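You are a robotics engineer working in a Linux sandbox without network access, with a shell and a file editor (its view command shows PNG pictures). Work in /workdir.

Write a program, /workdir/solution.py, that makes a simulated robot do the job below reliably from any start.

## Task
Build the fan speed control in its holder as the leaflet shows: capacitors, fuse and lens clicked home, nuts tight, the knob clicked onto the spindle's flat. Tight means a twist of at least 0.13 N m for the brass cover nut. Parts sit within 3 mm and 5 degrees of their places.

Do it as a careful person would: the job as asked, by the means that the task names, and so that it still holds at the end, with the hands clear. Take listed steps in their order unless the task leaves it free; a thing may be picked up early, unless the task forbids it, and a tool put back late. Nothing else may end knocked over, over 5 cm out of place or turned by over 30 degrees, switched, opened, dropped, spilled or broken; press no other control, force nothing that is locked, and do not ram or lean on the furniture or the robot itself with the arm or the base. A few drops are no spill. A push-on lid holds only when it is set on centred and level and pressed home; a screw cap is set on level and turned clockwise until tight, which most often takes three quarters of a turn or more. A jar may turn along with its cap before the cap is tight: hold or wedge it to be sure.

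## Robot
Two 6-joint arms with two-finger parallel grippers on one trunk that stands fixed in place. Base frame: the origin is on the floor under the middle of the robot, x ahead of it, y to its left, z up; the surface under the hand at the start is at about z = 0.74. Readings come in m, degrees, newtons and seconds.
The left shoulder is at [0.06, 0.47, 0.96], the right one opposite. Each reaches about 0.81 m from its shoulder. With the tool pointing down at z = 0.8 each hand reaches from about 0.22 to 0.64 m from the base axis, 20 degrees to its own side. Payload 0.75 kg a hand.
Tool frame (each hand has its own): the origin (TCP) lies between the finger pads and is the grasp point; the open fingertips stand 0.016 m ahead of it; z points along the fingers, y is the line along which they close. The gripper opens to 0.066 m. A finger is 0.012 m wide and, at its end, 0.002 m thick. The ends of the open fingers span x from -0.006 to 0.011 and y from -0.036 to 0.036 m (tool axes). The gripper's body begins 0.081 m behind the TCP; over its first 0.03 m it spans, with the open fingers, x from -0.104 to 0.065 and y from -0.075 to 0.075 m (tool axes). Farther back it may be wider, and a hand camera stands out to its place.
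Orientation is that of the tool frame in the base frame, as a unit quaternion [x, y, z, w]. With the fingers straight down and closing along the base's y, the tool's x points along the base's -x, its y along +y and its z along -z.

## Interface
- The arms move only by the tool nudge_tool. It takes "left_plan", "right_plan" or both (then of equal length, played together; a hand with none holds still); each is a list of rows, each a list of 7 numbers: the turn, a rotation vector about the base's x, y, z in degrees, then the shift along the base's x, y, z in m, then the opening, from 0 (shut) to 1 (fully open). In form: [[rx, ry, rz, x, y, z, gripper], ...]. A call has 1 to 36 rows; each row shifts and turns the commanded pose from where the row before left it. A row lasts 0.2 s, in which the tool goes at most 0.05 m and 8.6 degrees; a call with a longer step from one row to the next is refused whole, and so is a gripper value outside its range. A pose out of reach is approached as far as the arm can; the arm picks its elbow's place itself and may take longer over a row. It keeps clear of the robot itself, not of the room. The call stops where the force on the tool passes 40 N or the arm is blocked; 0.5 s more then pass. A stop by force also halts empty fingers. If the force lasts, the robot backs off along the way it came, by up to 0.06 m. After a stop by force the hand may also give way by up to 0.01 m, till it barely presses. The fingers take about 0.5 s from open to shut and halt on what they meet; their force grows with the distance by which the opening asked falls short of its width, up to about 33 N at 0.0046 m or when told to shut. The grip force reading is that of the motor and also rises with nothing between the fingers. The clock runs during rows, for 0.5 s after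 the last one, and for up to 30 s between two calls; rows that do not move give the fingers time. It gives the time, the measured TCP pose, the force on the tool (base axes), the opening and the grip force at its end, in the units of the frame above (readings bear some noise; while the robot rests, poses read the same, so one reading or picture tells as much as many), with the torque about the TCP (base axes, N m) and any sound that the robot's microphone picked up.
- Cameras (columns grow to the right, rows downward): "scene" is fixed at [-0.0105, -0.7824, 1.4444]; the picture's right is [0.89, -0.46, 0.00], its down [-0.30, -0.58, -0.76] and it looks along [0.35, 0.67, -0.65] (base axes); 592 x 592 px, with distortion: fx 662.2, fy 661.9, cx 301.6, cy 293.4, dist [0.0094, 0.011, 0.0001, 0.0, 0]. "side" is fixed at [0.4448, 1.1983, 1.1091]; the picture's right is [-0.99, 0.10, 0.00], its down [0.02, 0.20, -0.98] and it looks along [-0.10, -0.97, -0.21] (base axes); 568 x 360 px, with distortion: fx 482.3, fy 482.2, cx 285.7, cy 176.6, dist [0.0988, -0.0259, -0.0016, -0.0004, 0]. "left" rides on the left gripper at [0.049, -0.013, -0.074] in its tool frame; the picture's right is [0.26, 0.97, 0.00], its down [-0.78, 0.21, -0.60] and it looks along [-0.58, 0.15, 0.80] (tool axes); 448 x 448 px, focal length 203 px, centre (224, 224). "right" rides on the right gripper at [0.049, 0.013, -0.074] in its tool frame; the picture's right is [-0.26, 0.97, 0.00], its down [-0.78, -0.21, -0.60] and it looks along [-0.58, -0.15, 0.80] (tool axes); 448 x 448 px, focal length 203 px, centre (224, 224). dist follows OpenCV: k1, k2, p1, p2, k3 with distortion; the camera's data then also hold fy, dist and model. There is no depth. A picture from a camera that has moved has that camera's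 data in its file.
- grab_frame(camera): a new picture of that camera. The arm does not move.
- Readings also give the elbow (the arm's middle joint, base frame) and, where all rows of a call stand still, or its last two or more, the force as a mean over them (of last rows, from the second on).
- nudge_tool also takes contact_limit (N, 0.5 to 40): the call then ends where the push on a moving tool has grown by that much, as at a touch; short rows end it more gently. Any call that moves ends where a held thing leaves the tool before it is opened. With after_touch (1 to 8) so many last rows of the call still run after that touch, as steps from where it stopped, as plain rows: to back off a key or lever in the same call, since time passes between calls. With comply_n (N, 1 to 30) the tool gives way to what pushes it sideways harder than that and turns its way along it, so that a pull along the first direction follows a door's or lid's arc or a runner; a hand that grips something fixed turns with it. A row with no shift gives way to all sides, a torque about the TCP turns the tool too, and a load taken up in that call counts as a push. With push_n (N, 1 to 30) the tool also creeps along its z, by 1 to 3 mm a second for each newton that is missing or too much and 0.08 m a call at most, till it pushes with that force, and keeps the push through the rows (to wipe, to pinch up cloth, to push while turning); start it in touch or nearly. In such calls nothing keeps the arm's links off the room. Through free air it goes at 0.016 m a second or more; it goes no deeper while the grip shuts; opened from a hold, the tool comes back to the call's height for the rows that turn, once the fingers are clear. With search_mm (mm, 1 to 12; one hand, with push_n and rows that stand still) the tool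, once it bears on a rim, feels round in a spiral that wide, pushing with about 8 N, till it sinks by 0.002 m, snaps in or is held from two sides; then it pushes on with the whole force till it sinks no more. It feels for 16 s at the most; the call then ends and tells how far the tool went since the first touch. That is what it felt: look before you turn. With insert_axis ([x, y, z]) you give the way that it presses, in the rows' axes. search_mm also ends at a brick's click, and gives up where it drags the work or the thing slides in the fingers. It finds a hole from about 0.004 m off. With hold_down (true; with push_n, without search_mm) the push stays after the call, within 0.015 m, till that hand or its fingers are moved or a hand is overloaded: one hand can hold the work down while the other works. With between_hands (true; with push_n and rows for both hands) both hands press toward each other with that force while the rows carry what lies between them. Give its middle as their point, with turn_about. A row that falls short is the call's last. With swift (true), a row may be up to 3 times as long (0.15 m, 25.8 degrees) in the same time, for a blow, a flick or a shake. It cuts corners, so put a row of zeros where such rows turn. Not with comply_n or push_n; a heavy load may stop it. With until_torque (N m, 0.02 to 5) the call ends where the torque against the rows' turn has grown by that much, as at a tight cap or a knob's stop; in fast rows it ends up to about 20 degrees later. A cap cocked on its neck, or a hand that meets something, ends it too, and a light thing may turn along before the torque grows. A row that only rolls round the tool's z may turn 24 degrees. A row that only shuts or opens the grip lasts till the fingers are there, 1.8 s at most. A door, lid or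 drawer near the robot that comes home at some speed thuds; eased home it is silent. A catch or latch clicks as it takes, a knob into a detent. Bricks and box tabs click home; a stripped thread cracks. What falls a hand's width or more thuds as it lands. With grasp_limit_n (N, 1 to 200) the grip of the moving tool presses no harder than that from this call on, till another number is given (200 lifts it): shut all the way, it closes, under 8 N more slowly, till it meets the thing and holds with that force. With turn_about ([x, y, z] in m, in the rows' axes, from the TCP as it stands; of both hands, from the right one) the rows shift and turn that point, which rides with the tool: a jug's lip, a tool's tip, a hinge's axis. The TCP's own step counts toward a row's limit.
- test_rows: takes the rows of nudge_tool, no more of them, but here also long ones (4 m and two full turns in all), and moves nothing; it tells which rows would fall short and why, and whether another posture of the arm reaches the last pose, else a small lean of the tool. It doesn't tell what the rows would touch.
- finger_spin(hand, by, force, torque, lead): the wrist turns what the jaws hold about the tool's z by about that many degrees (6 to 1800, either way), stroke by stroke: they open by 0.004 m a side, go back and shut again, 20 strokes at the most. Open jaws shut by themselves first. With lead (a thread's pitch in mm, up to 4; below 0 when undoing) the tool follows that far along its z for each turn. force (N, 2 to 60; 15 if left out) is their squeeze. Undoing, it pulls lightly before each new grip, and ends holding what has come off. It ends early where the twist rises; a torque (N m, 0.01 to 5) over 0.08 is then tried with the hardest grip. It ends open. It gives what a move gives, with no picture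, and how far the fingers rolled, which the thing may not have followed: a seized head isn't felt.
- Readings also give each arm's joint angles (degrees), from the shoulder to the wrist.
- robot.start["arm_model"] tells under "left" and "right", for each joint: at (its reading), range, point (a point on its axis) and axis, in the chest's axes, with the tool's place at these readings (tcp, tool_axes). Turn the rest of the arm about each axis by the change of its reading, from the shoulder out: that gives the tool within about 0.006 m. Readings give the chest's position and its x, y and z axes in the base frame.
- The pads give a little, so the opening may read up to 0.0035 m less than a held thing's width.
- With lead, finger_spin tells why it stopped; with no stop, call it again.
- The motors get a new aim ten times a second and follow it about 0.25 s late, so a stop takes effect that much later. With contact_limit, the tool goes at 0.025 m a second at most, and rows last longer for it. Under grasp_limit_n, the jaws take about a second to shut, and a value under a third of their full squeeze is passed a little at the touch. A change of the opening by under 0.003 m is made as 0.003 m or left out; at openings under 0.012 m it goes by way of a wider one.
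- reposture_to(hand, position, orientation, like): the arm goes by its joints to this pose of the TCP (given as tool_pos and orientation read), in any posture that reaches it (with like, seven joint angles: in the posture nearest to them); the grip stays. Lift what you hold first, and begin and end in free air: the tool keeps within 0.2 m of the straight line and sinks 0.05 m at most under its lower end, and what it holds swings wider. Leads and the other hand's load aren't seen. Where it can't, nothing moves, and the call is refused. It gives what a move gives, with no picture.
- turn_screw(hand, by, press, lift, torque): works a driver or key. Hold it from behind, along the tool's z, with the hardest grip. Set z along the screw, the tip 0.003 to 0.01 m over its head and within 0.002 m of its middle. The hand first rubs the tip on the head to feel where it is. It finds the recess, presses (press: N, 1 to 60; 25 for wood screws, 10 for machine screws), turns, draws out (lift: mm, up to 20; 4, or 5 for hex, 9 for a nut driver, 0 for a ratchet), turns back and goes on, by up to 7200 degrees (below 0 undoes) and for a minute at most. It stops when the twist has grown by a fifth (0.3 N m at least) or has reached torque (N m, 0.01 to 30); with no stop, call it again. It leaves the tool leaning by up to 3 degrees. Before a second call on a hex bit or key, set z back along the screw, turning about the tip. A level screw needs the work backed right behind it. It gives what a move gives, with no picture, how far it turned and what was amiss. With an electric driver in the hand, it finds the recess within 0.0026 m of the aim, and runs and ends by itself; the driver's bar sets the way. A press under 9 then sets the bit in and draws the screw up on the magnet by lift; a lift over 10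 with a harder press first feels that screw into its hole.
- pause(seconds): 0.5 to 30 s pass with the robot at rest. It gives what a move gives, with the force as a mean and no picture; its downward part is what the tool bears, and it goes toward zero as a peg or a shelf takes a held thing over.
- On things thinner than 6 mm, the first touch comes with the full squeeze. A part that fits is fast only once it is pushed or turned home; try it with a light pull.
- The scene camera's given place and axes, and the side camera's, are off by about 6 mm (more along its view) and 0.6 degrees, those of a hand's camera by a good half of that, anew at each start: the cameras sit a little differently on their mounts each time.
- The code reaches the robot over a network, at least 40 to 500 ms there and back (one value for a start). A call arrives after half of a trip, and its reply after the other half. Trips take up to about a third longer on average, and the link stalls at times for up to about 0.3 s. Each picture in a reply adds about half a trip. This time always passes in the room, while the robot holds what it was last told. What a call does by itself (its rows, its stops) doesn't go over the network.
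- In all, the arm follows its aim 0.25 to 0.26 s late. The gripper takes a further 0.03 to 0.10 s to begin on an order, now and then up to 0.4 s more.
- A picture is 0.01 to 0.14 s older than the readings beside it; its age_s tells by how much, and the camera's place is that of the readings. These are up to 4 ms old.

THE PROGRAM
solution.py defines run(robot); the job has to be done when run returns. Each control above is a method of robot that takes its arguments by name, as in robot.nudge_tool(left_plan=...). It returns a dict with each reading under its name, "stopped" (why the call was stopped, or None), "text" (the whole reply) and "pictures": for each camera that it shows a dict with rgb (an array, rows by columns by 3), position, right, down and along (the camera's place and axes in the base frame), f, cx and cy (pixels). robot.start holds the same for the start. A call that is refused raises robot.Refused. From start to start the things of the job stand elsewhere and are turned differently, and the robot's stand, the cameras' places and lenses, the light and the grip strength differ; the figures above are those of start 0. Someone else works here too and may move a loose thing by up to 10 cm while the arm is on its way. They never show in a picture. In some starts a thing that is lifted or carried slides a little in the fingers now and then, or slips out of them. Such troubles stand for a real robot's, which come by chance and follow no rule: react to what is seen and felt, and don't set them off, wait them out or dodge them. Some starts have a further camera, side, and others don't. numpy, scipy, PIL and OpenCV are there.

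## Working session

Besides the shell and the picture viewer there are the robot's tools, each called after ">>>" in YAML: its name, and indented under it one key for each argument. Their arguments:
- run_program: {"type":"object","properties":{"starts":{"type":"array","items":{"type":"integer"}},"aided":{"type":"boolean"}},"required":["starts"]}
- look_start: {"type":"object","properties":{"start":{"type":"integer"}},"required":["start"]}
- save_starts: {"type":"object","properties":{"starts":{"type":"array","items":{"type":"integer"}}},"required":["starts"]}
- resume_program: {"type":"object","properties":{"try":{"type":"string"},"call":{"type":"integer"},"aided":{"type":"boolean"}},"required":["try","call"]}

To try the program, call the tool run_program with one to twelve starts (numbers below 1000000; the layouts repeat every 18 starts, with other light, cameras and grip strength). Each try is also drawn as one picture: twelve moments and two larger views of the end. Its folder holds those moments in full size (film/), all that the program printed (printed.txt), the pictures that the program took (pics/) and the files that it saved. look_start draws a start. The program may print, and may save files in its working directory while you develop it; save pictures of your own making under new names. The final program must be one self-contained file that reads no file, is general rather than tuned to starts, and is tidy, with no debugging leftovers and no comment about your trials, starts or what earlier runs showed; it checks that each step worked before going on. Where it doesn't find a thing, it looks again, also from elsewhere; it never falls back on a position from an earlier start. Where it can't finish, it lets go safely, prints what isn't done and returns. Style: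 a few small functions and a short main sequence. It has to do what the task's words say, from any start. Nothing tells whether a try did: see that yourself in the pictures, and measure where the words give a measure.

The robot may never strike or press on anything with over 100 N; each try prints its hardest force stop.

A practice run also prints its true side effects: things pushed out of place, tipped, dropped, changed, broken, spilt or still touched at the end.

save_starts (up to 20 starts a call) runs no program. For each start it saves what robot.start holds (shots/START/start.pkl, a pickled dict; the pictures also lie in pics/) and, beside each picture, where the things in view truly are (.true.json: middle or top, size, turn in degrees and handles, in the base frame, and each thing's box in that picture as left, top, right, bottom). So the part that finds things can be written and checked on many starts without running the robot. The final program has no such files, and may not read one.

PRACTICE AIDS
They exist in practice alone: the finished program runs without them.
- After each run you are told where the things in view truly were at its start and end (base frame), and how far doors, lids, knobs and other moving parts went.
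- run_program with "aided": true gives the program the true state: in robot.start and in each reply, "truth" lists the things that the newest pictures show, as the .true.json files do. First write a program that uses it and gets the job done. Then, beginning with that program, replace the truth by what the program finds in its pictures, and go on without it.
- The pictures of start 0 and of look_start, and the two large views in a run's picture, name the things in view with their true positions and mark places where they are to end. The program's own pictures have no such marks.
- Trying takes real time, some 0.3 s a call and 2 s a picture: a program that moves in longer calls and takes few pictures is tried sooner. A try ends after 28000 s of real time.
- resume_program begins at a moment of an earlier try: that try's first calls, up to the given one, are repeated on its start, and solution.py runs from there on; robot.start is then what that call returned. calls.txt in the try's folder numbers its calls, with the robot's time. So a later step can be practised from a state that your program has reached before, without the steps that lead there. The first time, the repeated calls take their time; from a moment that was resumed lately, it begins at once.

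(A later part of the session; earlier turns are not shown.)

```bash
cd /workdir && cat src/models.py src/parts.py src/arm.py
```

```text
# ---------------------------------------------------------------- the hand, the base and the parts

def finger_shape(side, margin=0.):
    m = margin
    blade = [(x, y, 15.5 + m) for x in (8.25 + m, -1.4 - m) for y in (.1 - m, 2.5 + m)]
    blade += [(19 + m, 4.6 - m, -35), (19 + m, 23 + m, -35), (-24.4 - m, 6.3 - m, -50), (-24.4 - m, 25 + m, -50)]
    knuckle = [(x, y, z) for y in (5 - m, 30 + m) for x, z in
               ((18, -34), (28 + m, -46), (29 + m, -55), (22, -81), (-20, -81), (-26 - m, -55), (-23, -50))]
    return Shape([Solid(np.multiply(corners, (1, side, 1)), FINGER) for corners in (blade, knuckle)])


def fingers_at(tool, width, shapes):
    return [(shape, tool @ shift(side * width / 2 * Y)) for shape, side in zip(shapes, (-1, 1))]


def pad(x, y, half_x, half_y, paint):
    return block((x - half_x, x + half_x), (y - half_y, y + half_y), (-.1, .04), paint)


def base_shape():
    solids = [block((-54.8, 54.8), (-84.7, 84.7), (-7, 0), BROWN, 2.5), block((-43.5, 45), (7.1, 81.1), (-.1, .02), BOARD),
              pad(28.5, 42, 8.2, 18.2, BLUE), pad(0, 42, 7.2, 16.2, YELLOW), pad(-28.5, 42, 6.7, 14.2, RED),
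              pad(0, 71, 17.5, 7.1, WHITE), rod(6.4, (0, 10), BRASS, (0, -38)), rod(2.25, (0, 7), STEEL, (-18.7, -38), 12)]
    for side in (-1, 1):
        sockets = ((28.5, 42 + 12 * side), (0, 42 + 10 * side), (-28.5, 42 + 8 * side), (11 * side, 71))
        solids += [rod(4.05, (0, 7), BRASS, at, 16) for at in sockets]
        solids += [rod(2.15, (0, 36.5), STEEL, (43.6 * side, 8), 12),
                   lathe([(2.45, 36.5), (2.45, 48.5), (1.5, 50.5)], STEEL, (43.6 * side, 8), 12)]
    return Shape(solids)


def holder_shape():
    solids = [block((-67.5, 67.5), (-97.8, 97.8), (-19, -7), WOOD, 2.5)]
    for side in (-1, 1):
        solids += [block((55.5 * side, 67.5 * side), (-44.7, 44.7), (-7, -2.2), WOOD, 2.5),
                   block((-29.7, 29.7), (85.5 * side, 97.8 * side), (-7, -2.2), WOOD, 2.5)]
    return Shape(solids)


FINGERS = [finger_shape(side) for side in (-1, 1)]
FINGER_MASKS = [finger_shape(side, 1.) for side in (-1, 1)]
BASE, HOLDER = base_shape(), holder_shape()
FIXTURE = Shape(BASE.solids + HOLDER.solids)
TRAY = Shape([block((-75, 75), (-120, 120), (-12, 0), WOOD, 3), block((34, 49), (-13, 112), (0, 8), WOOD, 3),
              block((20, 63), (-54, -38.5), (0, 8), WOOD, 3), block((34, 46), (-99, -87), (0, 10), BARE, 50)]
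             + [rod(2, (0, 10), STEEL, (-43, y), 8) for y in (14, 54, 94)])
LEAFLET, ANY_LEAFLET = (Shape([Solid([(x, y, z) for y in (-half, half) for x, z in ((0, 0), (121, 0), (121, 295))], BACKDROP, 6)])
                        for half in (210, 340))
LEAFLET_FOOT = Shape([block((0, 40), (-210, 210), (0, 2), BACKDROP, 99), block((-14, 40), (-240, 240), (0, 1), TABLE, 99)])
HAND_BODY = Shape([block(x, y, z, FINGER, 50) for x, y, z in (
    ((-106, -58), (-25, 25), (-140, -81)), ((-60, -15), (-25, 25), (-140, -95)), ((-24, 24), (-75, 75), (-102, -81)),
    ((-30, 30), (-42, 42), (-150, -95)), ((20, 66), (-28, 28), (-110, -74)))] + [rod(42, (-235, -140), FINGER, sides=8)])
STAND = Shape([block((-200, 188), (-650, 650), (700, 838), FINGER, 500)])


# ---------------------------------------------------------------- the parts, their places and ways to hold them

FINGERTIP = np.array([3.4, 0, 15.5]) * MM
UP, FLAT, DOWN = turn(X, [0, 90, 180])


def pinches(centre, axes, width, depths, cost=0., fitting=True):
    """Grasps that close along the axes round the centre, from all sides: (tool pose, width, cost, good for fitting)."""
    rows = []
    for axis, pitch, flip, depth in product(axes, np.arange(0, 360, 7.5), (0, 180), depths):
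        across = np.cross(axis, Z) if abs(axis[2]) < .5 else X
        frame = pose(np.c_[across, axis, np.cross(across, axis)], np.multiply(centre, MM))
        tool = frame @ turn(Y, pitch) @ turn(Z, flip) @ shift(depth * MM * Z - FINGERTIP)
        rows.append((tool, width * MM, cost + .1 * (depths[-1] - depth), fitting))
    return rows


def level_axes(angles):
    return [turn(Z, angle)[:3, 0] for angle in angles]


class Part:
    """place: its pose on the base. twins: how many turns about z look alike. entry: mm above its place at which it
    first meets the rest. press: the force in N that clicks it home, if it clicks."""

    def __init__(self, name, solids, place, twins, rests, grasps, entry, press=0, stops=1, lines=()):
        self.name, self.shape, self.place, self.entry, self.press = name, Shape(solids), place, entry * MM, press
        self.twins, self.rests, self.all_grasps = turn(Z, np.arange(twins) * 360 / twins), rests, grasps
        self.paint, self.stops, self.lines = solids[0].paint, rests[:stops], np.array(lines) * MM
        self.pointed = len(lines) == 1
        self.look_alikes = turn(Z, np.arange(0, 360, 15)) if self.pointed else self.twins

    @cached_property
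    def grasps(self):
        """Tool poses, widths, costs and fitness for fitting of the grasps in which only the pads touch the part."""
        tools, widths, costs, fitting = (np.array(column) for column in zip(*self.all_grasps))
        points = apply(inverse(tools), self.shape.skin_points)
        free = HAND_BODY.distance(points).min(1) > 4 * MM
        for finger, side in zip(FINGERS, (-1, 1)):
            free &= finger.distance(points - side * (widths[:, None, None] / 2 + 2.5 * MM) * Y, 2 * MM).min(1) > MM
        return tools[free], widths[free], costs[free], fitting[free]

    def resting(self, rest, position):
        """Its pose when it rests in this way with its middle above the position."""
        centred = rest @ shift(-self.shape.middle)
        return shift(position - apply(centred, self.shape.corners)[:, 2].min() * Z) @ centred


def at(x, y, z, yaw=0):
    return shift(np.array([x, y, z]) * MM) @ turn(Z, yaw)


def plug_body(paint, width, depth, height, span):
    return [block((-width / 2, width / 2), (-depth / 2, depth / 2), (0, height), paint)] + [
        lathe([(.95, 0), (.95, -5), (.5, -6)], STEEL, (x, 0), 8) for x in (-span / 2, span / 2)]


def pin_lines(span):
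    return [((x, 0, -1.8), (x, 0, -5.2)) for x in (-span / 2, span / 2)]


def capacitor(colour, paint, width, depth, height, span, x):
    middle, depths = (0, 0, height / 2), (0, 2, 4.5)
    grasps = pinches(middle, [X], width, depths) + pinches(middle, [Y], depth, depths, .3)
    grasps += pinches((0, 0, height - 6), [Y], depth, depths, .5) + pinches(middle, [Z], height, depths, .5, False)
    return Part(f'{colour} capacitor', plug_body(paint, width, depth, height, span), at(x, 42, 7, 90), 2,
                [FLAT, turn(Y, 90), DOWN], grasps, 6, 25, 2, pin_lines(span))


def fuse():
    solids = plug_body(WHITE, 33.7, 12.4, 8.8, 22) + [block((-12.8, 12.8), (-3.8, 3.8), (8.8, 20.9), WHITE)]
    grasps = pinches((0, 0, 15.5), [X], 25.6, (0, 2, 4)) + pinches((0, 0, 5.5), [X], 33.7, (0, 2, 4), .2)
    grasps += pinches((0, 0, 15), [Y], 7.6, (0, 2, 4), .3) + pinches((0, 0, 10), [Z], 20.9, (0, 2, 4), .5, False)
    return Part('fuse', solids, at(0, 71, 7), 2, [FLAT, turn(Y, 90), DOWN], grasps, 6, 25, 2, pin_lines(22))


def disc():
    top = (8.3, 8.43)
    solids = [rod(28.1, (0, 8.4), WHITE, sides=40), rod(6.5, top, BARE), rod(2.4, top, BARE, (-19, 0), 12)]
    solids += [rod(3.64, (8.3, 8.7), BRASS, 19 * axis[:2], 16) for axis in level_axes(range(-80, 81, 40))]
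    return Part('contact disc', solids, at(0, -38, 0), 1, [UP], pinches((0, 0, 5), level_axes(range(0, 180, 10)), 56.2, (0, 2)), 10)


def spindle():
    solids = [rod(7.9, (8.7, 15.9), BLACK), rod(2.9, (0, 8.7), STEEL, sides=16), rod(2.9, (15.9, 58.5), STEEL, sides=16),
              block((7.4, 22.5), (-3.1, 3.1), (10, 11), BRASS)]
    axes = level_axes(range(0, 180, 15))
    return Part('spindle', solids, at(0, -38, 1.3), 1, [UP] + [turn(X, 96) @ turn(Z, roll) for roll in range(-10, 200, 35)],
                pinches((0, 0, 28), axes, 5.8, (2, 7)), 8.7)


def spring():
    return Part('spring', [rod(6.2, (0, 15.6), STEEL)], at(0, -38, 17.2), 24, [UP, FLAT],
                pinches((0, 0, 8.5), [X], 12.6, (2, 4.5)) + pinches((0, 0, 7.8), [Z], 15.6, (2, 4.5), .5, False), 42.6)


def cover():
    solids = [block((-55, 55), (-85, 85), (0, 37.8), CREAM, 3), rod(26.8, (37.8, 45.8), CREAM, (0, -38), 40),
              rod(3.3, (45.7, 45.83), BARE, (0, -38), 16), rod(3.7, (37.8, 44.8), CREAM, (12.9, 50.1), 16)]
    solids += [rod(2.8, (37.7, 37.83), BARE, (x, 8), 16) for x in (-44, 44)]
    grasps = sum((pinches((0, -38, 42.7), level_axes([90 + off]), 53.6, (0, 1.5, 3), abs(off) / 30)
                  for off in range(-30, 31, 10)), [])
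    return Part('cover', solids, at(0, 0, 0), 1, [UP], grasps, 16)


def nut(name, x):
    solids = [lathe([(8, 11.6), (8.8, 12.6), (8.8, 23), (8, 24)], BRASS), rod(5.45, (0, 11.6), BRASS),
              rod(2.8, (-.03, .1), BARE, sides=12)]
    grasps = pinches((0, 0, 18), [X], 17.6, (2, 4.5, 7)) + pinches((0, 0, 12), [Z], 24, (2, 4.5), .5, False)
    return Part(name, solids, at(x, 8, 37.8), 24, [FLAT, DOWN, UP], grasps, 12.7)


def lens():
    solids = [lathe([(7.9, 0), (7.9, 10.1), (5.1, 13.7)], RED), rod(4, (-.03, .1), BARE, sides=12)]
    return Part('lens', solids, at(12.9, 50.1, 37.8), 24, [UP, FLAT, DOWN],
                pinches((0, 0, 6.5), [X], 15.8, (0, 2, 4.5)), 7, 25)


def knob():
    solids = [lathe([(15.7, 0), (15.7, 15), (13.7, 17.7)], BLACK, sides=32), block((3, 13.7), (-1.3, 1.3), (17.6, 17.9), WHITE)]
    grasps = pinches((0, 0, 8), level_axes(range(0, 180, 10)), 31.4, (2, 5))
    return Part('knob', solids, at(0, -38, 47), 1, [UP], grasps, 13, 25, lines=[((4.5, 0, 17.9), (12, 0, 17.9))])


PARTS = [capacitor('blue', BLUE, 33.6, 13.5, 23.7, 24, 28.5), capacitor('yellow', YELLOW, 29.8, 11.4, 20.9, 20, 0),
         capacitor('red', RED, 25.7, 10.4, 17.7, 16, -28.5), fuse(), disc(), spindle(), spring(), cover(),
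         nut('near nut', -44), nut('far nut', 44), lens(), knob()]


# ---------------------------------------------------------------- one arm: readings, calibration and moves

FULL_WIDTH = .0659
# Degrees by which a joint's command must lead it: against sag, and against friction in the way it moves.
SAG, SAG_PER_LOAD = np.array([0, -.14, 0, 0, .05, 0]), np.array([0, -.135, -.165, -.9, -.85, 0])
FRICTION, FRICTION_PER_LOAD = np.array([.26, .09, .05, .25, .2, .4]), np.array([0, .087, .12, 0, 0, 0])
COMPLIANCE = np.array([1.3, .22, .25, .6, .6, 4.])  # degrees for each N m
# Likely size of each calibration term: joint offsets, shoulder shift, camera shift and camera turn.
CALIBRATION_SPREAD = np.r_[1, 1, 1, 3.5, 3, 3, [8 * MM] * 3, [.6 * MM] * 3, [.004] * 3]


class Setback(Exception):
    """A step did not work."""


class Arm:
    def __init__(self, robot, side):
        self.robot, self.side, self.sign = robot, side, 1 if side == 'left' else -1
        self.shoulder = np.add(robot.start['arm_model'][side]['point'][1], robot.start['chest position'])
        self.calibration, self.sightings = np.zeros(15), []
        self.opening, self.load, self.table_colour, self.heard = FULL_WIDTH, None, None, ''
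        self.read(robot.start)
        self.aim, self.ways, self.anchored = self.q, np.ones(6), False
        self.mount = inverse(self.reported) @ camera_pose(robot.start['pictures'][side])

    def read(self, reply):
        """Take in a reply; the joint angles are sharpened by the finer readings of the tool's pose."""
        get = lambda name: np.array(reply[f'{self.side}_{name}'], float)
        self.reported = pose(Rotation.from_quat(get('orientation')).as_matrix(), get('tool_pos'))
        q = get('joint angles')[[0, 1, 3, 4, 5, 6]] * [-self.sign, 1, 1, -self.sign, 1, -self.sign]
        weight = np.repeat([1 / (.06 * MM), 1 / .0008], 3)
        slope = np.radians(jacobian(self.shoulder, q)) * weight[:, None]
        miss = step_between(chain(self.shoulder, q)[6], self.reported) * weight
        self.q = q + np.linalg.solve(slope.T @ slope + np.eye(6) / .04 ** 2, slope.T @ miss)
        self.width, self.force, self.torque = float(get('gripper_width')), get('force'), get('torque')
        self.heard += reply.get('heard', '')
        self.trouble = reply['stopped'] or next((key for key in reply if 'out of reach' in key or 'leant on' in key), None)

    def frames(self, q, calibration=None):
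        terms = self.calibration if calibration is None else calibration
        return chain(self.shoulder + terms[6:9], q + terms[:6])

    @property
    def tool(self):
        return self.frames(self.q)[6]

    def camera(self, q, calibration=None):
        terms = self.calibration if calibration is None else calibration
        return self.frames(q, terms)[6] @ nudged(self.mount, terms[9:])

    def joints(self, T):
        return joints_for(self.shoulder + self.calibration[6:9], T) - self.calibration[:6]

    def recalibrate(self, base, base_spread):
        """Fit the calibration to all sightings of the base; gives the base's pose, corrected within its spread."""
        q, seen, trust = (np.array(part) for part in zip(*self.sightings))
        roots = np.swapaxes(np.linalg.cholesky(trust), 1, 2)
        placed = lambda scaled: base @ shift(np.r_[scaled[15:17], 0] * base_spread) @ turn(Z, scaled[17] * base_spread * 300)

        def misses(scaled):
            steps = step_between(placed(scaled), self.camera(q, scaled[:15] * CALIBRATION_SPREAD) @ seen)
            errors = (roots @ steps[..., None])[..., 0]
            return np.r_[(errors / (1 + (errors ** 2).sum(1, keepdims=True) / 25) ** .25).ravel(), scaled]

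        best = least_squares(misses, np.r_[self.calibration / CALIBRATION_SPREAD, 0, 0, 0]).x
        self.calibration = best[:15] * CALIBRATION_SPREAD
        return placed(best)

    def look(self):
        picture = self.robot.grab_frame(camera=self.side)['pictures'][self.side]
        view = View(picture, self.camera(self.q), fingers_at(self.tool, self.width, FINGER_MASKS), self.table_colour)
        self.table_colour = view.table_colour
        return view

    def lead(self, q, ways):
        """How far the command must lead the joints at q while they move in the given ways."""
        load = gravity_load(self.shoulder, q)
        return SAG + SAG_PER_LOAD * load + ways * (FRICTION + FRICTION_PER_LOAD * np.abs(load))

    def command(self, aims, **options):
        """Send the joint commands as rows of tool steps."""
        aims = cut_into_rows(self.shoulder, self.aim, cut_into_rows(self.shoulder, self.aim, aims))
        for first in range(0, len(aims), 36):
            batch = np.array([self.aim, *aims[first:first + 36]])
            poses = chain(self.shoulder, batch)[6]
            steps = step_between(poses[:-1], poses[1:])
            rows = np.c_[np.degrees(steps[:, 3:]), steps[:, :3], np.full(len(steps), self.opening / FULL_WIDTH)]
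            self.read(self.robot.nudge_tool(**{f'{self.side}_plan': rows.tolist()}, **options))
            self.aim = batch[-1]
            if self.trouble:
                self.aim, self.anchored = self.q, False
                raise Setback(f'the {self.side} arm met with trouble: {self.trouble}')

    def anchor(self):
        """In free air, tie the commanded pose to a known one."""
        T = chain(self.shoulder, self.aim)[6]
        self.read(self.robot.reposture_to(hand=self.side, position=T[:3, 3].tolist(),
                                          orientation=Rotation.from_matrix(T[:3, :3]).as_quat().tolist()))
        self.anchored = True

    def follow(self, path, speed=1.):
        """Pass through the joint angles of the path, slowing toward its end."""
        points = np.array([self.q, *path])
        lengths = np.r_[0, np.cumsum(row_lengths(self.shoulder, points))] / speed
        count = int(lengths[-1] * 1.3 + 2)
        shares = np.sin(np.linspace(0, np.pi / 2, count + 1)[1:] * .8) / np.sin(np.pi * .4)
        rows = np.array([np.interp(shares * lengths[-1], lengths + np.arange(len(points)) * 1e-9, joint)
                         for joint in points.T]).T
        rows[-1], ways, turning_point = points[-1], [], self.q
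        for q in rows:
            moved = np.abs(q - turning_point) > .04
            self.ways = np.where(moved, np.sign(q - turning_point), self.ways)
            turning_point = np.where(moved, q, turning_point)
            ways.append(self.ways)
        self.command(rows + self.lead(rows, np.array(ways)))

    def line_to(self, T):
        """Joint angles along the straight way from here to the tool pose T."""
        start, step = self.tool, step_between(self.tool, T)
        count = int(max(np.linalg.norm(step[:3]) / (8 * MM), np.linalg.norm(step[3:]) / .08)) + 1
        return self.joints(np.array([nudged(start, step * (k + 1) / count) for k in range(count)]))

    def glide(self, T, speed=.3):
        self.follow(self.line_to(T), speed)

    def slope(self, point):
        """Shift of a point of the tool, and its turn, for each radian of each joint."""
        slope = jacobian(self.shoulder, self.q + self.calibration[:6])
        slope[:3] -= cross_matrix(self.tool[:3, :3] @ point) @ slope[3:]
        return slope

    def grip(self, width, **options):
        self.opening = np.clip(width, 0, FULL_WIDTH)
        self.command([self.aim] * 3, **options)


class Stroke:
    """A short straight way in to a tool pose. Gone again from the same side it ends alike, despite the joints'
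    friction, so the aim can be corrected by what a point of the tool missed."""

    LENGTH = 11 * MM

    def __init__(self, arm, T, back, point):
        self.arm, self.point, self.q = arm, point, arm.joints(T)
        self.line = arm.joints(shift(self.LENGTH * back) @ T) - self.q
        self.out = np.copysign(np.maximum(np.abs(self.line), [0, 0, 0, .7, .7, 0]), self.line)
        self.out[np.abs(self.out) < .25] = 0
        arm.follow([*arm.line_to(shift(self.LENGTH * back) @ T)[:-1], self.q + self.out], .3)
        self.depth = None

    def aims(self, offsets, way):
        self.arm.ways = np.where(self.out, way * np.sign(self.out), self.arm.ways)
        return self.q + offsets + self.arm.lead(self.q, self.arm.ways)

    def go(self, depth=0., force=np.zeros(3)):
        """Draw back, unless already there, and come in; then on by the depth, and press with the force."""
        rows = [] if self.depth is None else list(self.aims(np.outer([.3, .7, 1, 1], self.out), 1))
        rows += list(self.aims(np.outer([.75, .52, .33, .18, .07, 0], self.out), -1))
        self.depth = 0.
        self.press(depth, force, rows)

    def press(self, depth, force, rows=()):
        """From where the last stroke ended go on to this depth, and bring the force at the point to this one."""
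        depths = np.linspace(self.depth, depth, int(abs(depth - self.depth) / MM) + 2)[1:]
        rows = [*rows, *self.aims(-np.outer(depths / self.LENGTH, self.line), -1)]
        push = COMPLIANCE * (force @ self.arm.slope(self.point)[:3])
        if self.depth == depth and len(rows) == 1:
            rows = list(np.linspace(self.arm.aim, rows[0] + push, 6)[1:])
        else:
            rows += list(rows[-1] + np.outer([.3, .6, 1], push)) if push.any() else []
        self.depth = depth
        self.arm.command(rows + rows[-1:] * 2)

    def miss(self, T):
        return step_between(self.arm.tool @ shift(self.point), T @ shift(self.point))

    def correct(self, step):
        """Move the aim by this step; joints that take no part in the stroke move only if they must."""
        weight = np.repeat([1 / (.15 * MM), 1 / .01], 3)
        slope, cost = np.radians(self.arm.slope(self.point)) * weight[:, None], np.where(self.out, .3, 4.)
        for _ in range(2):
            move = np.linalg.solve(slope.T @ slope + np.diag(cost ** 2), slope.T @ (step * weight))
            stuck = (self.out == 0) & (np.abs(move) < .2)
            cost[stuck] = 1e3
        self.arm.ways = np.where((self.out == 0) & ~stuck, np.sign(move), self.arm.ways)
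        self.q = self.q + move

    def reach(self, T, within, tries=4):
        """Repeat the stroke till the point ends within so many mm of where the pose T has it."""
        for k in range(tries):
            self.go()
            miss = self.miss(T)
            report('stroke', mmdeg(miss))
            near = np.linalg.norm(miss[:3] / within) < MM and np.linalg.norm(miss[3:]) < .025
            self.correct(miss * (.4 if near else .7 if k else 1))
            if near:
                break


def row_lengths(shoulder, points):
    """How many rows at full speed each step between the joint angles takes."""
    poses = chain(shoulder, points)[6]
    steps = step_between(poses[:-1], poses[1:])
    return np.max([np.linalg.norm(steps[:, :3], axis=1) / .04, np.linalg.norm(steps[:, 3:], axis=1) / .13,
                   np.abs(np.diff(points, axis=0)).max(1) / 9], axis=0)


def cut_into_rows(shoulder, start, aims):
    points = np.array([start, *aims])
    counts = (row_lengths(shoulder, points) / 1.05).astype(int) + 1
    return np.concatenate([np.linspace(a, b, n + 1)[1:] for a, b, n in zip(points, points[1:], counts)])


def camera_pose(picture):
    left, _, right = np.linalg.svd(np.transpose([picture[axis] for axis in ('right', 'down', 'along')]))
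    return pose(left @ right, picture['position'])
```

```bash
cd /workdir && cat src/work.py tmp/e13.py dev.py
```

```text
# ---------------------------------------------------------------- picking up and putting down

def see_load(room, arm, part, fresh=False):
    """Check how the part sits in the fingers; what is known of that is only given up for a much better match."""
    view, = room.prepare([arm.look()], part.name)
    tool = arm.tool
    held = tool @ arm.load[1]
    sight = unit(apply(held, part.shape.middle) - view.camera[:3, 3])
    across = unit(np.cross(tool[:3, 1], sight))
    frame = pose(np.c_[across, tool[:3, 1], np.cross(across, tool[:3, 1])])
    kept = refine([view], part.shape, held, spread(.01, .01), (1.5,))
    shifted = refine([view], part.shape, held, spread((2, .3, .01), (.5, .01, .5), frame), (12, 8, 5, 3, 2, 1.5))
    turned = max((refine([view], part.shape, nudged(held, np.r_[drop * MM * Z, np.radians(lean) * tool[:3, 1]]),
                         spread((3, .3, 3), (1, 8, 1), frame), (9, 6, 4, 2, 1.5))
                  for drop, lean in ((0, 0), (-5, 0), (0, 15), (0, -15))), key=lambda fit: fit.share)
    fits = (kept, shifted, turned)
    choice = np.argmax([fit.share - doubt for fit, doubt in zip(fits, (0, 0 if fresh else .1, .17))])
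    report('load', part.name, choice, np.array([f.share for f in fits]), mmdeg(step_between(arm.load[1], inverse(tool) @ fits[choice].pose)), views=[view], part=part, T=fits[choice].pose, held=held)
    if fits[choice].share < .25:
        raise Setback(f'the {part.name} does not show in the fingers')
    arm.load = (part.shape, inverse(tool) @ fits[choice].pose)
    return view


def pick(room, part, carry):
    arm, before = carry.arm, room.pose_of(part.name)
    room.take_turn(arm)
    arm.opening = max(carry.opening, .045)
    room.travel(arm, arm.joints(carry.pick @ shift(-BACK_OFF * Z)))
    views = room.prepare([arm.look()], part.name)
    fit = refine(views, part.shape, before, spread((1.5, 1.5, .3), (.1, .1, 2)), (7, 5, 3, 2, 1.5))
    report('approach', part.name, fit.share, mmdeg(step_between(before, fit.pose)), views=views, part=part, T=fit.pose)
    if fit.share < .3:
        raise Setback(f'the {part.name} has moved')
    tool, arm.opening = fit.pose @ inverse(before) @ carry.pick, carry.opening
    Stroke(arm, tool, -tool[:3, 2], FINGERTIP).reach(tool, 1.1, 3)
    arm.grip(0)
    report('gripped', arm.width * 1e3, carry.width * 1e3)
    if abs(arm.width - carry.width + MM) > 3.5 * MM:
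        arm.grip(carry.opening)
        back_off(arm)
        raise Setback(f'the fingers missed the {part.name}')
    off = step_between(shift(FINGERTIP), inverse(arm.tool) @ tool @ shift(FINGERTIP)) * [1, 0, 1, 0, 1, 0]
    arm.load = (part.shape, nudged(shift(FINGERTIP), off) @ inverse(carry.grasp @ shift(FINGERTIP)))
    del room.things[part.name]
    arm.glide(shift(LIFT * Z) @ arm.tool, .2)
    see_load(room, arm, part, fresh=True)


def back_off(arm):
    arm.glide(arm.tool @ shift(-BACK_OFF * Z), .25)


def let_go(room, arm, part):
    room.things[part.name] = (part.shape, arm.tool @ arm.load[1])
    arm.load = None
    arm.grip(arm.width + 6.5 * MM)
    back_off(arm)


def put(room, arm, part, target):
    """Set the part down on the table."""
    room.travel(arm, arm.joints(shift(25 * MM * Z) @ target @ inverse(arm.load[1])))
    see_load(room, arm, part)
    tool = shift(3 * MM * Z) @ target @ inverse(arm.load[1])
    stroke = Stroke(arm, tool, Z, apply(arm.load[1], part.shape.middle))
    stroke.reach(tool, 2, 1)
    stroke.go(4 * MM)
    report('put', mmdeg(step_between(target, arm.tool @ arm.load[1])))
    let_go(room, arm, part)


# ---------------------------------------------------------------- fitting

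HOVER = 2.5 * MM
FEELERS = [np.zeros(3)] * 2 + [radius * MM * turn(Z, angle)[:3, 0] for radius, angle in
                               zip(np.linspace(.7, 2.4, 18), np.arange(18) * 137.5)]


def see_assembly(room, view):
    """The base's pose as this picture has it, judged by the cover once that is on."""
    name, shape = ('cover', room.things['cover'][0]) if 'cover' in room.fitted else ('base', BASE)
    others = [thing for key, thing in room.things.items() if key != name]
    view.expect(others + [(shape, tool @ T) for tool, (shape, T) in [(arm.tool, arm.load) for arm in room.arms if arm.load]]
                + [(HOLDER, room.pose_of('base'))])
    fit = refine([view], shape, room.pose_of(name), spread((1.2, 1.2, .2), (.05, .05, .4)), (6, 4, 3, 2, 1.5))
    report('assembly', fit.share, mmdeg(step_between(room.pose_of(name), fit.pose)), views=[view], shape=name, T=fit.pose)
    return fit.pose if fit.share > .3 else room.pose_of(name)


def height_over(arm, home):
    return (arm.tool @ arm.load[1])[2, 3] - home[2, 3]


def feel_in(room, arm, part, place):
    """Lower the part lightly, again and again round its place, till it sinks in. Gives the stroke and its home."""
    above = lambda home: shift((part.entry + HOVER) * Z) @ home @ inverse(arm.load[1])
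    room.travel(arm, arm.joints(shift(Stroke.LENGTH * Z) @ above(room.pose_of('base') @ place)))
    home = see_assembly(room, see_load(room, arm, part)) @ place
    stroke = Stroke(arm, above(home), Z, arm.load[1][:3, 3])
    stroke.reach(above(home), (1, 1, 1.5), 2)
    home = see_assembly(room, see_load(room, arm, part)) @ place
    stroke.correct(stroke.miss(above(home)) * .6)
    stroke.reach(above(home), (.6, .6, 1.2))
    checkpoint(room, 'hover', part.name)
    for feeler, following in zip(FEELERS, FEELERS[1:]):
        stroke.go(HOVER + 3.5 * MM, -2.5 * Z)
        miss = stroke.miss(shift(feeler) @ above(home)) * [1, 1, 0, 0, 0, 0]
        report('peck', feeler[:2] * 1e3, mmdeg(step_between(home, arm.tool @ arm.load[1])), arm.force)
        if height_over(arm, home) < part.entry - 2 * MM:
            return stroke, home
        stroke.correct(.5 * miss + np.r_[following - feeler, 0, 0, 0])
    raise Setback(f'the {part.name} does not go in')
def seat2(room, arm, part, place):
    stroke, home = feel_in(room, arm, part, place)
    off = lambda: mmdeg(step_between(home, arm.tool @ arm.load[1]))
    depth = part.entry + HOVER
    stroke.press(depth, -2 * Z); report('lowered', off(), arm.force)
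    arm.heard = ''
    for F in ((5, 8, 11, 14, 18, 22) if part.press else (4, 8)):
        stroke.press(depth, -F * Z); report('press', F, off(), arm.force)
        if 'snap' in arm.heard: break
    stroke.press(depth, 0 * Z); report('eased', off())
    see_load(room, arm, part)
    let_go(room, arm, part)
    room.fitted.add(part.name)
    v = arm.look()
    report('after', [(t['centre'], t['yaw'], t['tilt']) for t in truth({'contact disc': 'disc'}.get(part.name, part.name.split()[0] + ('' if ' ' not in part.name else ' film'))) + truth('control base')], view=v)
def run(robot):
    t0 = time.time()
    got = resumed(robot)
    room = got[0] if got else Room(robot)
    try:
        if not got: get_to_know(room); print('real', time.time() - t0); checkpoint(room, 'known')
        for part in PARTS[:8]:
            if part.name in room.fitted: continue
            try:
                for n in range(4):
                    locate(room, part)
                    c = next_carry(room, part, room.pose_of('base') @ part.place)
                    report('carry', part.name, c.arm.side, c.width * 1e3, describe(c.pick), describe(c.target @ c.grasp), c.last)
                    pick(room, part, c)
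                    if c.last:
                        seat2(room, c.arm, part, inverse(room.pose_of('base')) @ c.target); break
                    put(room, c.arm, part, c.target)
            except Setback as e:
                report('SETBACK', str(e))
                if any(a.load for a in room.arms): break
            checkpoint(room, 'done', part.name)
    except Exception: traceback.print_exc(file=__import__('sys').stdout)
    finally:
        dump(); print('real', time.time() - t0)
    print(' ' * 2500)


import pickle, time, traceback, re
np.set_printoptions(suppress=True, linewidth=200, precision=2)
LOG = []
QUIET = {'sight', 'survey', 'close', 'mount'}
def _vd(view): return dict(pic=view.picture, camera=view.camera, colour=view.table_colour, hand=view.hand, truth=view.truth)
def report(*words, view=None, views=None, part=None, **data):
    if words[0] not in QUIET: print('%5.0f' % CLOCK[0], *[round(float(w), 2) if isinstance(w, (float, np.floating)) else w for w in words], flush=True)
    if view is not None or data or views:
        entry = dict(kind='report', new=1, tag=words[0], words=words, t=CLOCK[0], **data)
        if view is not None: entry.update(_vd(view))
        if views: entry.update(views=[_vd(v) for v in views])
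        if ROOM: entry.update(things={n: T for n, (s, T) in ROOM[0].things.items()})
        if part: entry.update(part=part.name)
        LOG.append(entry)
CLOCK, TRUTH, ROOM, REPLY = [0.], [None], [], [None]
MOUNT0 = {}
_View_init, _look, _read, _Arm_init, _Room_init = View.__init__, Arm.look, Arm.read, Arm.__init__, Room.__init__
def _vi(self, picture, *a):
    _View_init(self, picture, *a); self.picture = picture
View.__init__ = _vi
def _ri(self, robot):
    _Room_init(self, robot); ROOM[:] = [self]
Room.__init__ = _ri
_KEYS = set()
class _Spy:
    def __init__(s, robot): s._r = robot
    def __getattr__(s, n):
        f = getattr(s._r, n)
        if not callable(f) or isinstance(f, type): return f
        def g(**k):
            r = f(**k); NCALL[0] += 1; CLOCK[0] = r.get('clock', CLOCK[0]) or CLOCK[0]; TRUTH[0] = r.get('truth') or TRUTH[0]; REPLY[0] = r
            for key in set(r) - _KEYS:
                if len(_KEYS) > 15 and not re.search('mean force|joints allow|taken|heard', key): print('   new key', key, str(r[key])[:200] if key not in ('truth', 'pictures') else '')
            _KEYS.update(r)
            heard = [l for l in r['text'].split('\n') if re.search('sound|heard|click|thud|crack', l.lower())]
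            if heard: print('%5.0f' % CLOCK[0], 'SOUND', heard)
            if r.get('stopped'): print('%5.0f' % CLOCK[0], 'STOPPED', r['stopped'])
            return r
        return g
def _ai(self, robot, side):
    _Arm_init(self, _Spy(robot), side); MOUNT0[side] = self.mount; TRUTH[0] = robot.start.get('truth')
Arm.__init__ = _ai
def _lk(self):
    v = _look(self); v.hand = dict(side=self.side, tool=self.tool, width=self.width, q=self.q); v.truth = TRUTH[0]; return v
Arm.look = _lk
def _rd(self, reply):
    _read(self, reply)
    if hasattr(self, 'mount'): LOG.append(dict(kind='move', h=self.side, q=self.q, aim=self.aim, T=self.tool, F=self.force, M=self.torque, w=self.width, t=CLOCK[0]))
Arm.read = _rd
_command = Arm.command
def _cm(self, aims, **o):
    _command(self, aims, **o); LOG[-1].update(aim=self.aim, sent=True, load=self.load is not None)
Arm.command = _cm
def dump(): pickle.dump(LOG, open('log.pkl', 'wb'))
def truth(name, tr=None):
    tr = tr or TRUTH[0] or []; tr = tr['things'] if isinstance(tr, dict) else tr
    return [t for t in tr if name in t['name']]
def describe(T):
    z = T[:3, 2]; return 'h%.0f t%.0f %s' % (np.degrees(np.arctan2(z[1], z[0])), np.degrees(np.arccos(-z[2])), 'top' if T[2, 0] > 0 else 'low')
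def mmdeg(step): return step * np.repeat([1e3, 57.3], 3)

NCALL = [0]
def checkpoint(room, *tag):
    shapes = {n: s.corners for n, (s, T) in room.things.items() if n == 'table'}
    arms = [{k: v for k, v in vars(a).items() if k not in ('robot', 'load')} for a in room.arms]
    loads = [a.load and ([p.name for p in PARTS if p.shape is a.load[0]][0], a.load[1]) for a in room.arms]
    extra = {k: v for k, v in vars(room).items() if k not in ('arms', 'things')}
    pickle.dump(dict(n=NCALL[0], clock=CLOCK[0], poses={n: T for n, (s, T) in room.things.items()}, shapes=shapes, arms=arms, loads=loads, extra=extra, tag=tag), open(f'ck{NCALL[0]}.pkl', 'wb'))
    print('%5.0f' % CLOCK[0], 'CK', NCALL[0], *tag, flush=True)
def restore(robot, path):
    d = pickle.load(open(path, 'rb')); room = Room.__new__(Room); ROOM[:] = [room]
    shapes = dict(base=FIXTURE, tray=TRAY, leaflet=LEAFLET, wall=WALL, stand=STAND, table=Shape([Solid(d['shapes']['table'] / MM, TABLE, 999)]), **{p.name: p.shape for p in PARTS})
    room.things = {n: (shapes[n], T) for n, T in d['poses'].items()}; vars(room).update(d['extra']); room.arms = []
    for state, load in zip(d['arms'], d['loads']):
        a = Arm.__new__(Arm); vars(a).update(state); a.robot = _Spy(robot); a.load = load and (shapes[load[0]], load[1]); room.arms.append(a)
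    NCALL[0], CLOCK[0] = d['n'], d['clock']
    return room, d['tag']
def resumed(robot):
    """The checkpoint that fits the clock of a resumed try."""
    import glob
    clock = robot.start.get('clock') or 0
    if clock < 1: return None
    for path in sorted(glob.glob('/workdir/runs/*/ck*.pkl'), reverse=True):
        d = pickle.load(open(path, 'rb'))
        if abs(d['clock'] - clock) < .06:
            print('resumed', path); return restore(robot, path)
    raise SystemExit('no checkpoint at %s' % clock)
```

>>> run_program:
  starts: [1,4,0]
  aided: true

```text
start 1: the program ran to its end; ended at 1279 s after 474 calls; force stops 0; side effects: none; picture: runs/015_start1/film.png
truly, at the start (base frame, m): white contact disc middle [0.439, 0.241, 0.744], turned -16.0 degrees; wiper spindle middle [0.545, -0.19, 0.781], turned 72.0 degrees; pressure spring middle [0.624, -0.107, 0.746], turned -4.0 degrees; cream cover middle [0.582, 0.271, 0.763], turned -92.0 degrees; red film capacitor middle [0.433, -0.307, 0.745], turned 79.0 degrees; yellow film capacitor middle [0.444, 0.071, 0.746], turned 56.0 degrees; blue film capacitor middle [0.417, -0.264, 0.747], turned -14.0 degrees; porcelain fuse carrier middle [0.437, -0.212, 0.746], turned -61.0 degrees; brass cover nut middle [0.638, -0.337, 0.749], turned -51.0 degrees; brass cover nut middle [0.637, -0.219, 0.749], turned -147.0 degrees; red lamp lens middle [0.682, -0.303, 0.747], turned -85.0 degrees; black pointer knob middle [0.463, -0.011, 0.749], turned 153.0 degrees; speed control base middle [0.565, 0.03, 0.779], turned -90.0 degrees; speed control parts board middle [0.54, -0.235, 0.751], turned -90.0 degrees; speed control leaflet middle [0.721, 0.03, 0.887], turned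 -90.0 degrees
truly, at the end (base frame, m): white contact disc middle [0.565, -0.008, 0.764], turned -90.0 degrees; wiper spindle middle [0.572, -0.008, 0.791], turned -90.0 degrees; pressure spring middle [0.624, -0.107, 0.746], turned -4.0 degrees; cream cover middle [0.625, 0.26, 0.763], turned -92.0 degrees; red film capacitor middle [0.523, 0.077, 0.765], turned 89.0 degrees; yellow film capacitor middle [0.553, 0.079, 0.768], turned -90.0 degrees; blue film capacitor middle [0.582, 0.077, 0.772], turned 90.0 degrees; porcelain fuse carrier middle [0.566, 0.101, 0.778], turned 90.0 degrees; brass cover nut middle [0.638, -0.337, 0.749], turned -51.0 degrees; brass cover nut middle [0.637, -0.219, 0.749], turned -147.0 degrees; red lamp lens middle [0.682, -0.303, 0.747], turned -85.0 degrees; black pointer knob middle [0.463, -0.011, 0.749], turned 153.0 degrees; speed control base middle [0.565, 0.03, 0.779], turned -90.0 degrees; speed control leaflet middle [0.732, 0.027, 0.887], turned -92.0 degrees; speed control parts board middle [0.54, -0.235, 0.751], turned -90.0 degrees

start 4: the program ran to its end; ended at 1289 s after 462 calls; force stops 0; side effects: none; picture: runs/015_start4/film.png
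truly, at the start (base frame, m): white contact disc middle [0.405, 0.188, 0.744], turned 25.0 degrees; wiper spindle middle [0.463, -0.379, 0.769], turned 55.0 degrees; pressure spring middle [0.454, -0.239, 0.76], turned 132.0 degrees; cream cover middle [0.46, 0.36, 0.763], turned -35.0 degrees; red film capacitor middle [0.476, 0.199, 0.745], turned -49.0 degrees; yellow film capacitor middle [0.551, -0.237, 0.746], turned 6.0 degrees; blue film capacitor middle [0.325, -0.137, 0.747], turned -38.0 degrees; porcelain fuse carrier middle [0.52, -0.103, 0.747], turned 38.0 degrees; brass cover nut middle [0.402, -0.09, 0.749], turned -51.0 degrees; brass cover nut middle [0.55, -0.174, 0.749], turned -170.0 degrees; red lamp lens middle [0.375, -0.041, 0.747], turned -94.0 degrees; black pointer knob middle [0.333, -0.295, 0.749], turned 60.0 degrees; speed control base middle [0.465, 0.03, 0.779], turned -90.0 degrees; speed control parts board middle [0.44, -0.235, 0.751], turned -90.0 degrees; speed control leaflet middle [0.621, 0.03, 0.887], turned -90.0 degrees
truly, at the end (base frame, m): white contact disc middle [0.465, -0.008, 0.764], turned -92.0 degrees; wiper spindle middle [0.472, -0.009, 0.791], turned -92.0 degrees; pressure spring middle [0.465, -0.009, 0.786], turned -161.0 degrees; cream cover middle [0.461, 0.377, 0.763], turned -32.0 degrees; red film capacitor middle [0.449, 0.076, 0.768], turned 90.0 degrees; yellow film capacitor middle [0.474, 0.075, 0.772], turned -90.0 degrees; blue film capacitor middle [0.493, 0.072, 0.776], turned 90.0 degrees; porcelain fuse carrier middle [0.468, 0.154, 0.747], turned -94.0 degrees; brass cover nut middle [0.402, -0.09, 0.749], turned -51.0 degrees; brass cover nut middle [0.55, -0.174, 0.749],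 turned -170.0 degrees; red lamp lens middle [0.375, -0.041, 0.747], turned -94.0 degrees; black pointer knob middle [0.333, -0.295, 0.749], turned 60.0 degrees; speed control base middle [0.465, 0.029, 0.779], turned -90.0 degrees; speed control leaflet middle [0.621, 0.03, 0.887], turned -90.0 degrees; speed control parts board middle [0.44, -0.235, 0.751], turned -90.0 degrees
truly, parts that move: light switch rocker turns from -7 (shut) to 7 (open) degrees: 7 at the start, 7 to 7 on the way, 7 at the end

start 0: the program ran to its end; ended at 643 s after 214 calls; force stops 0; side effects: rg yellow is still touched; picture: runs/015_start0/film.png
truly, at the start (base frame, m): white contact disc middle [0.331, 0.109, 0.744], turned 63.0 degrees; wiper spindle middle [0.313, -0.277, 0.781], turned 120.0 degrees; pressure spring middle [0.466, -0.449, 0.748], turned -44.0 degrees; cream cover middle [0.468, 0.299, 0.763], turned 19.0 degrees; red film capacitor middle [0.258, -0.293, 0.745], turned 155.0 degrees; yellow film capacitor middle [0.296, -0.087, 0.746], turned 49.0 degrees; blue film capacitor middle [0.323, -0.168, 0.747], turned 113.0 degrees; porcelain fuse carrier middle [0.412, -0.508, 0.746], turned -106.0 degrees; brass cover nut middle [0.293, -0.433, 0.749], turned -112.0 degrees; brass cover nut middle [0.445, -0.26, 0.749], turned 38.0 degrees; red lamp lens middle [0.486, -0.341, 0.747], turned -94.0 degrees; black pointer knob middle [0.339, -0.477, 0.756], turned -93.0 degrees; speed control base middle [0.415, -0.07, 0.779], turned -90.0 degrees; speed control leaflet middle [0.567, -0.07, 0.887], turned -88.0 degrees; speed control parts board middle [0.368, -0.339, 0.751], turned -80.0 degrees
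truly, at the end (base frame, m): white contact disc middle [0.331, 0.109, 0.744], turned 63.0 degrees; wiper spindle middle [0.313, -0.277, 0.781], turned 120.0 degrees; pressure spring middle [0.466, -0.449, 0.748], turned -44.0 degrees; cream cover middle [0.468, 0.299, 0.763], turned 19.0 degrees; red film capacitor middle [0.258, -0.293, 0.745], turned 155.0 degrees; yellow film capacitor middle [0.29, 0.154, 0.791], turned 12.0 degrees; blue film capacitor middle [0.467, -0.031, 0.767], turned 87.0 degrees; porcelain fuse carrier middle [0.412, -0.508, 0.746], turned -106.0 degrees; brass cover nut middle [0.293, -0.433, 0.749], turned -112.0 degrees; brass cover nut middle [0.445, -0.26, 0.749], turned 38.0 degrees; red lamp lens middle [0.486, -0.341, 0.747], turned -94.0 degrees; black pointer knob middle [0.339, -0.477, 0.756], turned -93.0 degrees; speed control base middle [0.416, -0.069, 0.779], turned -90.0 degrees; speed control parts board middle [0.368, -0.339, 0.751], turned -80.0 degrees; speed control leaflet middle [0.567, -0.07, 0.887], turned -88.0 degrees; light switch rocker middle [0.636, -0.55, 1.193], turned to 7.0 degrees (shut -7.0, open 7.0)
truly, parts that move: light switch rocker turns from -7 (shut) to 7 (open) degrees: 7 at the start, 7 to 7 on the way, 7 at the end
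```

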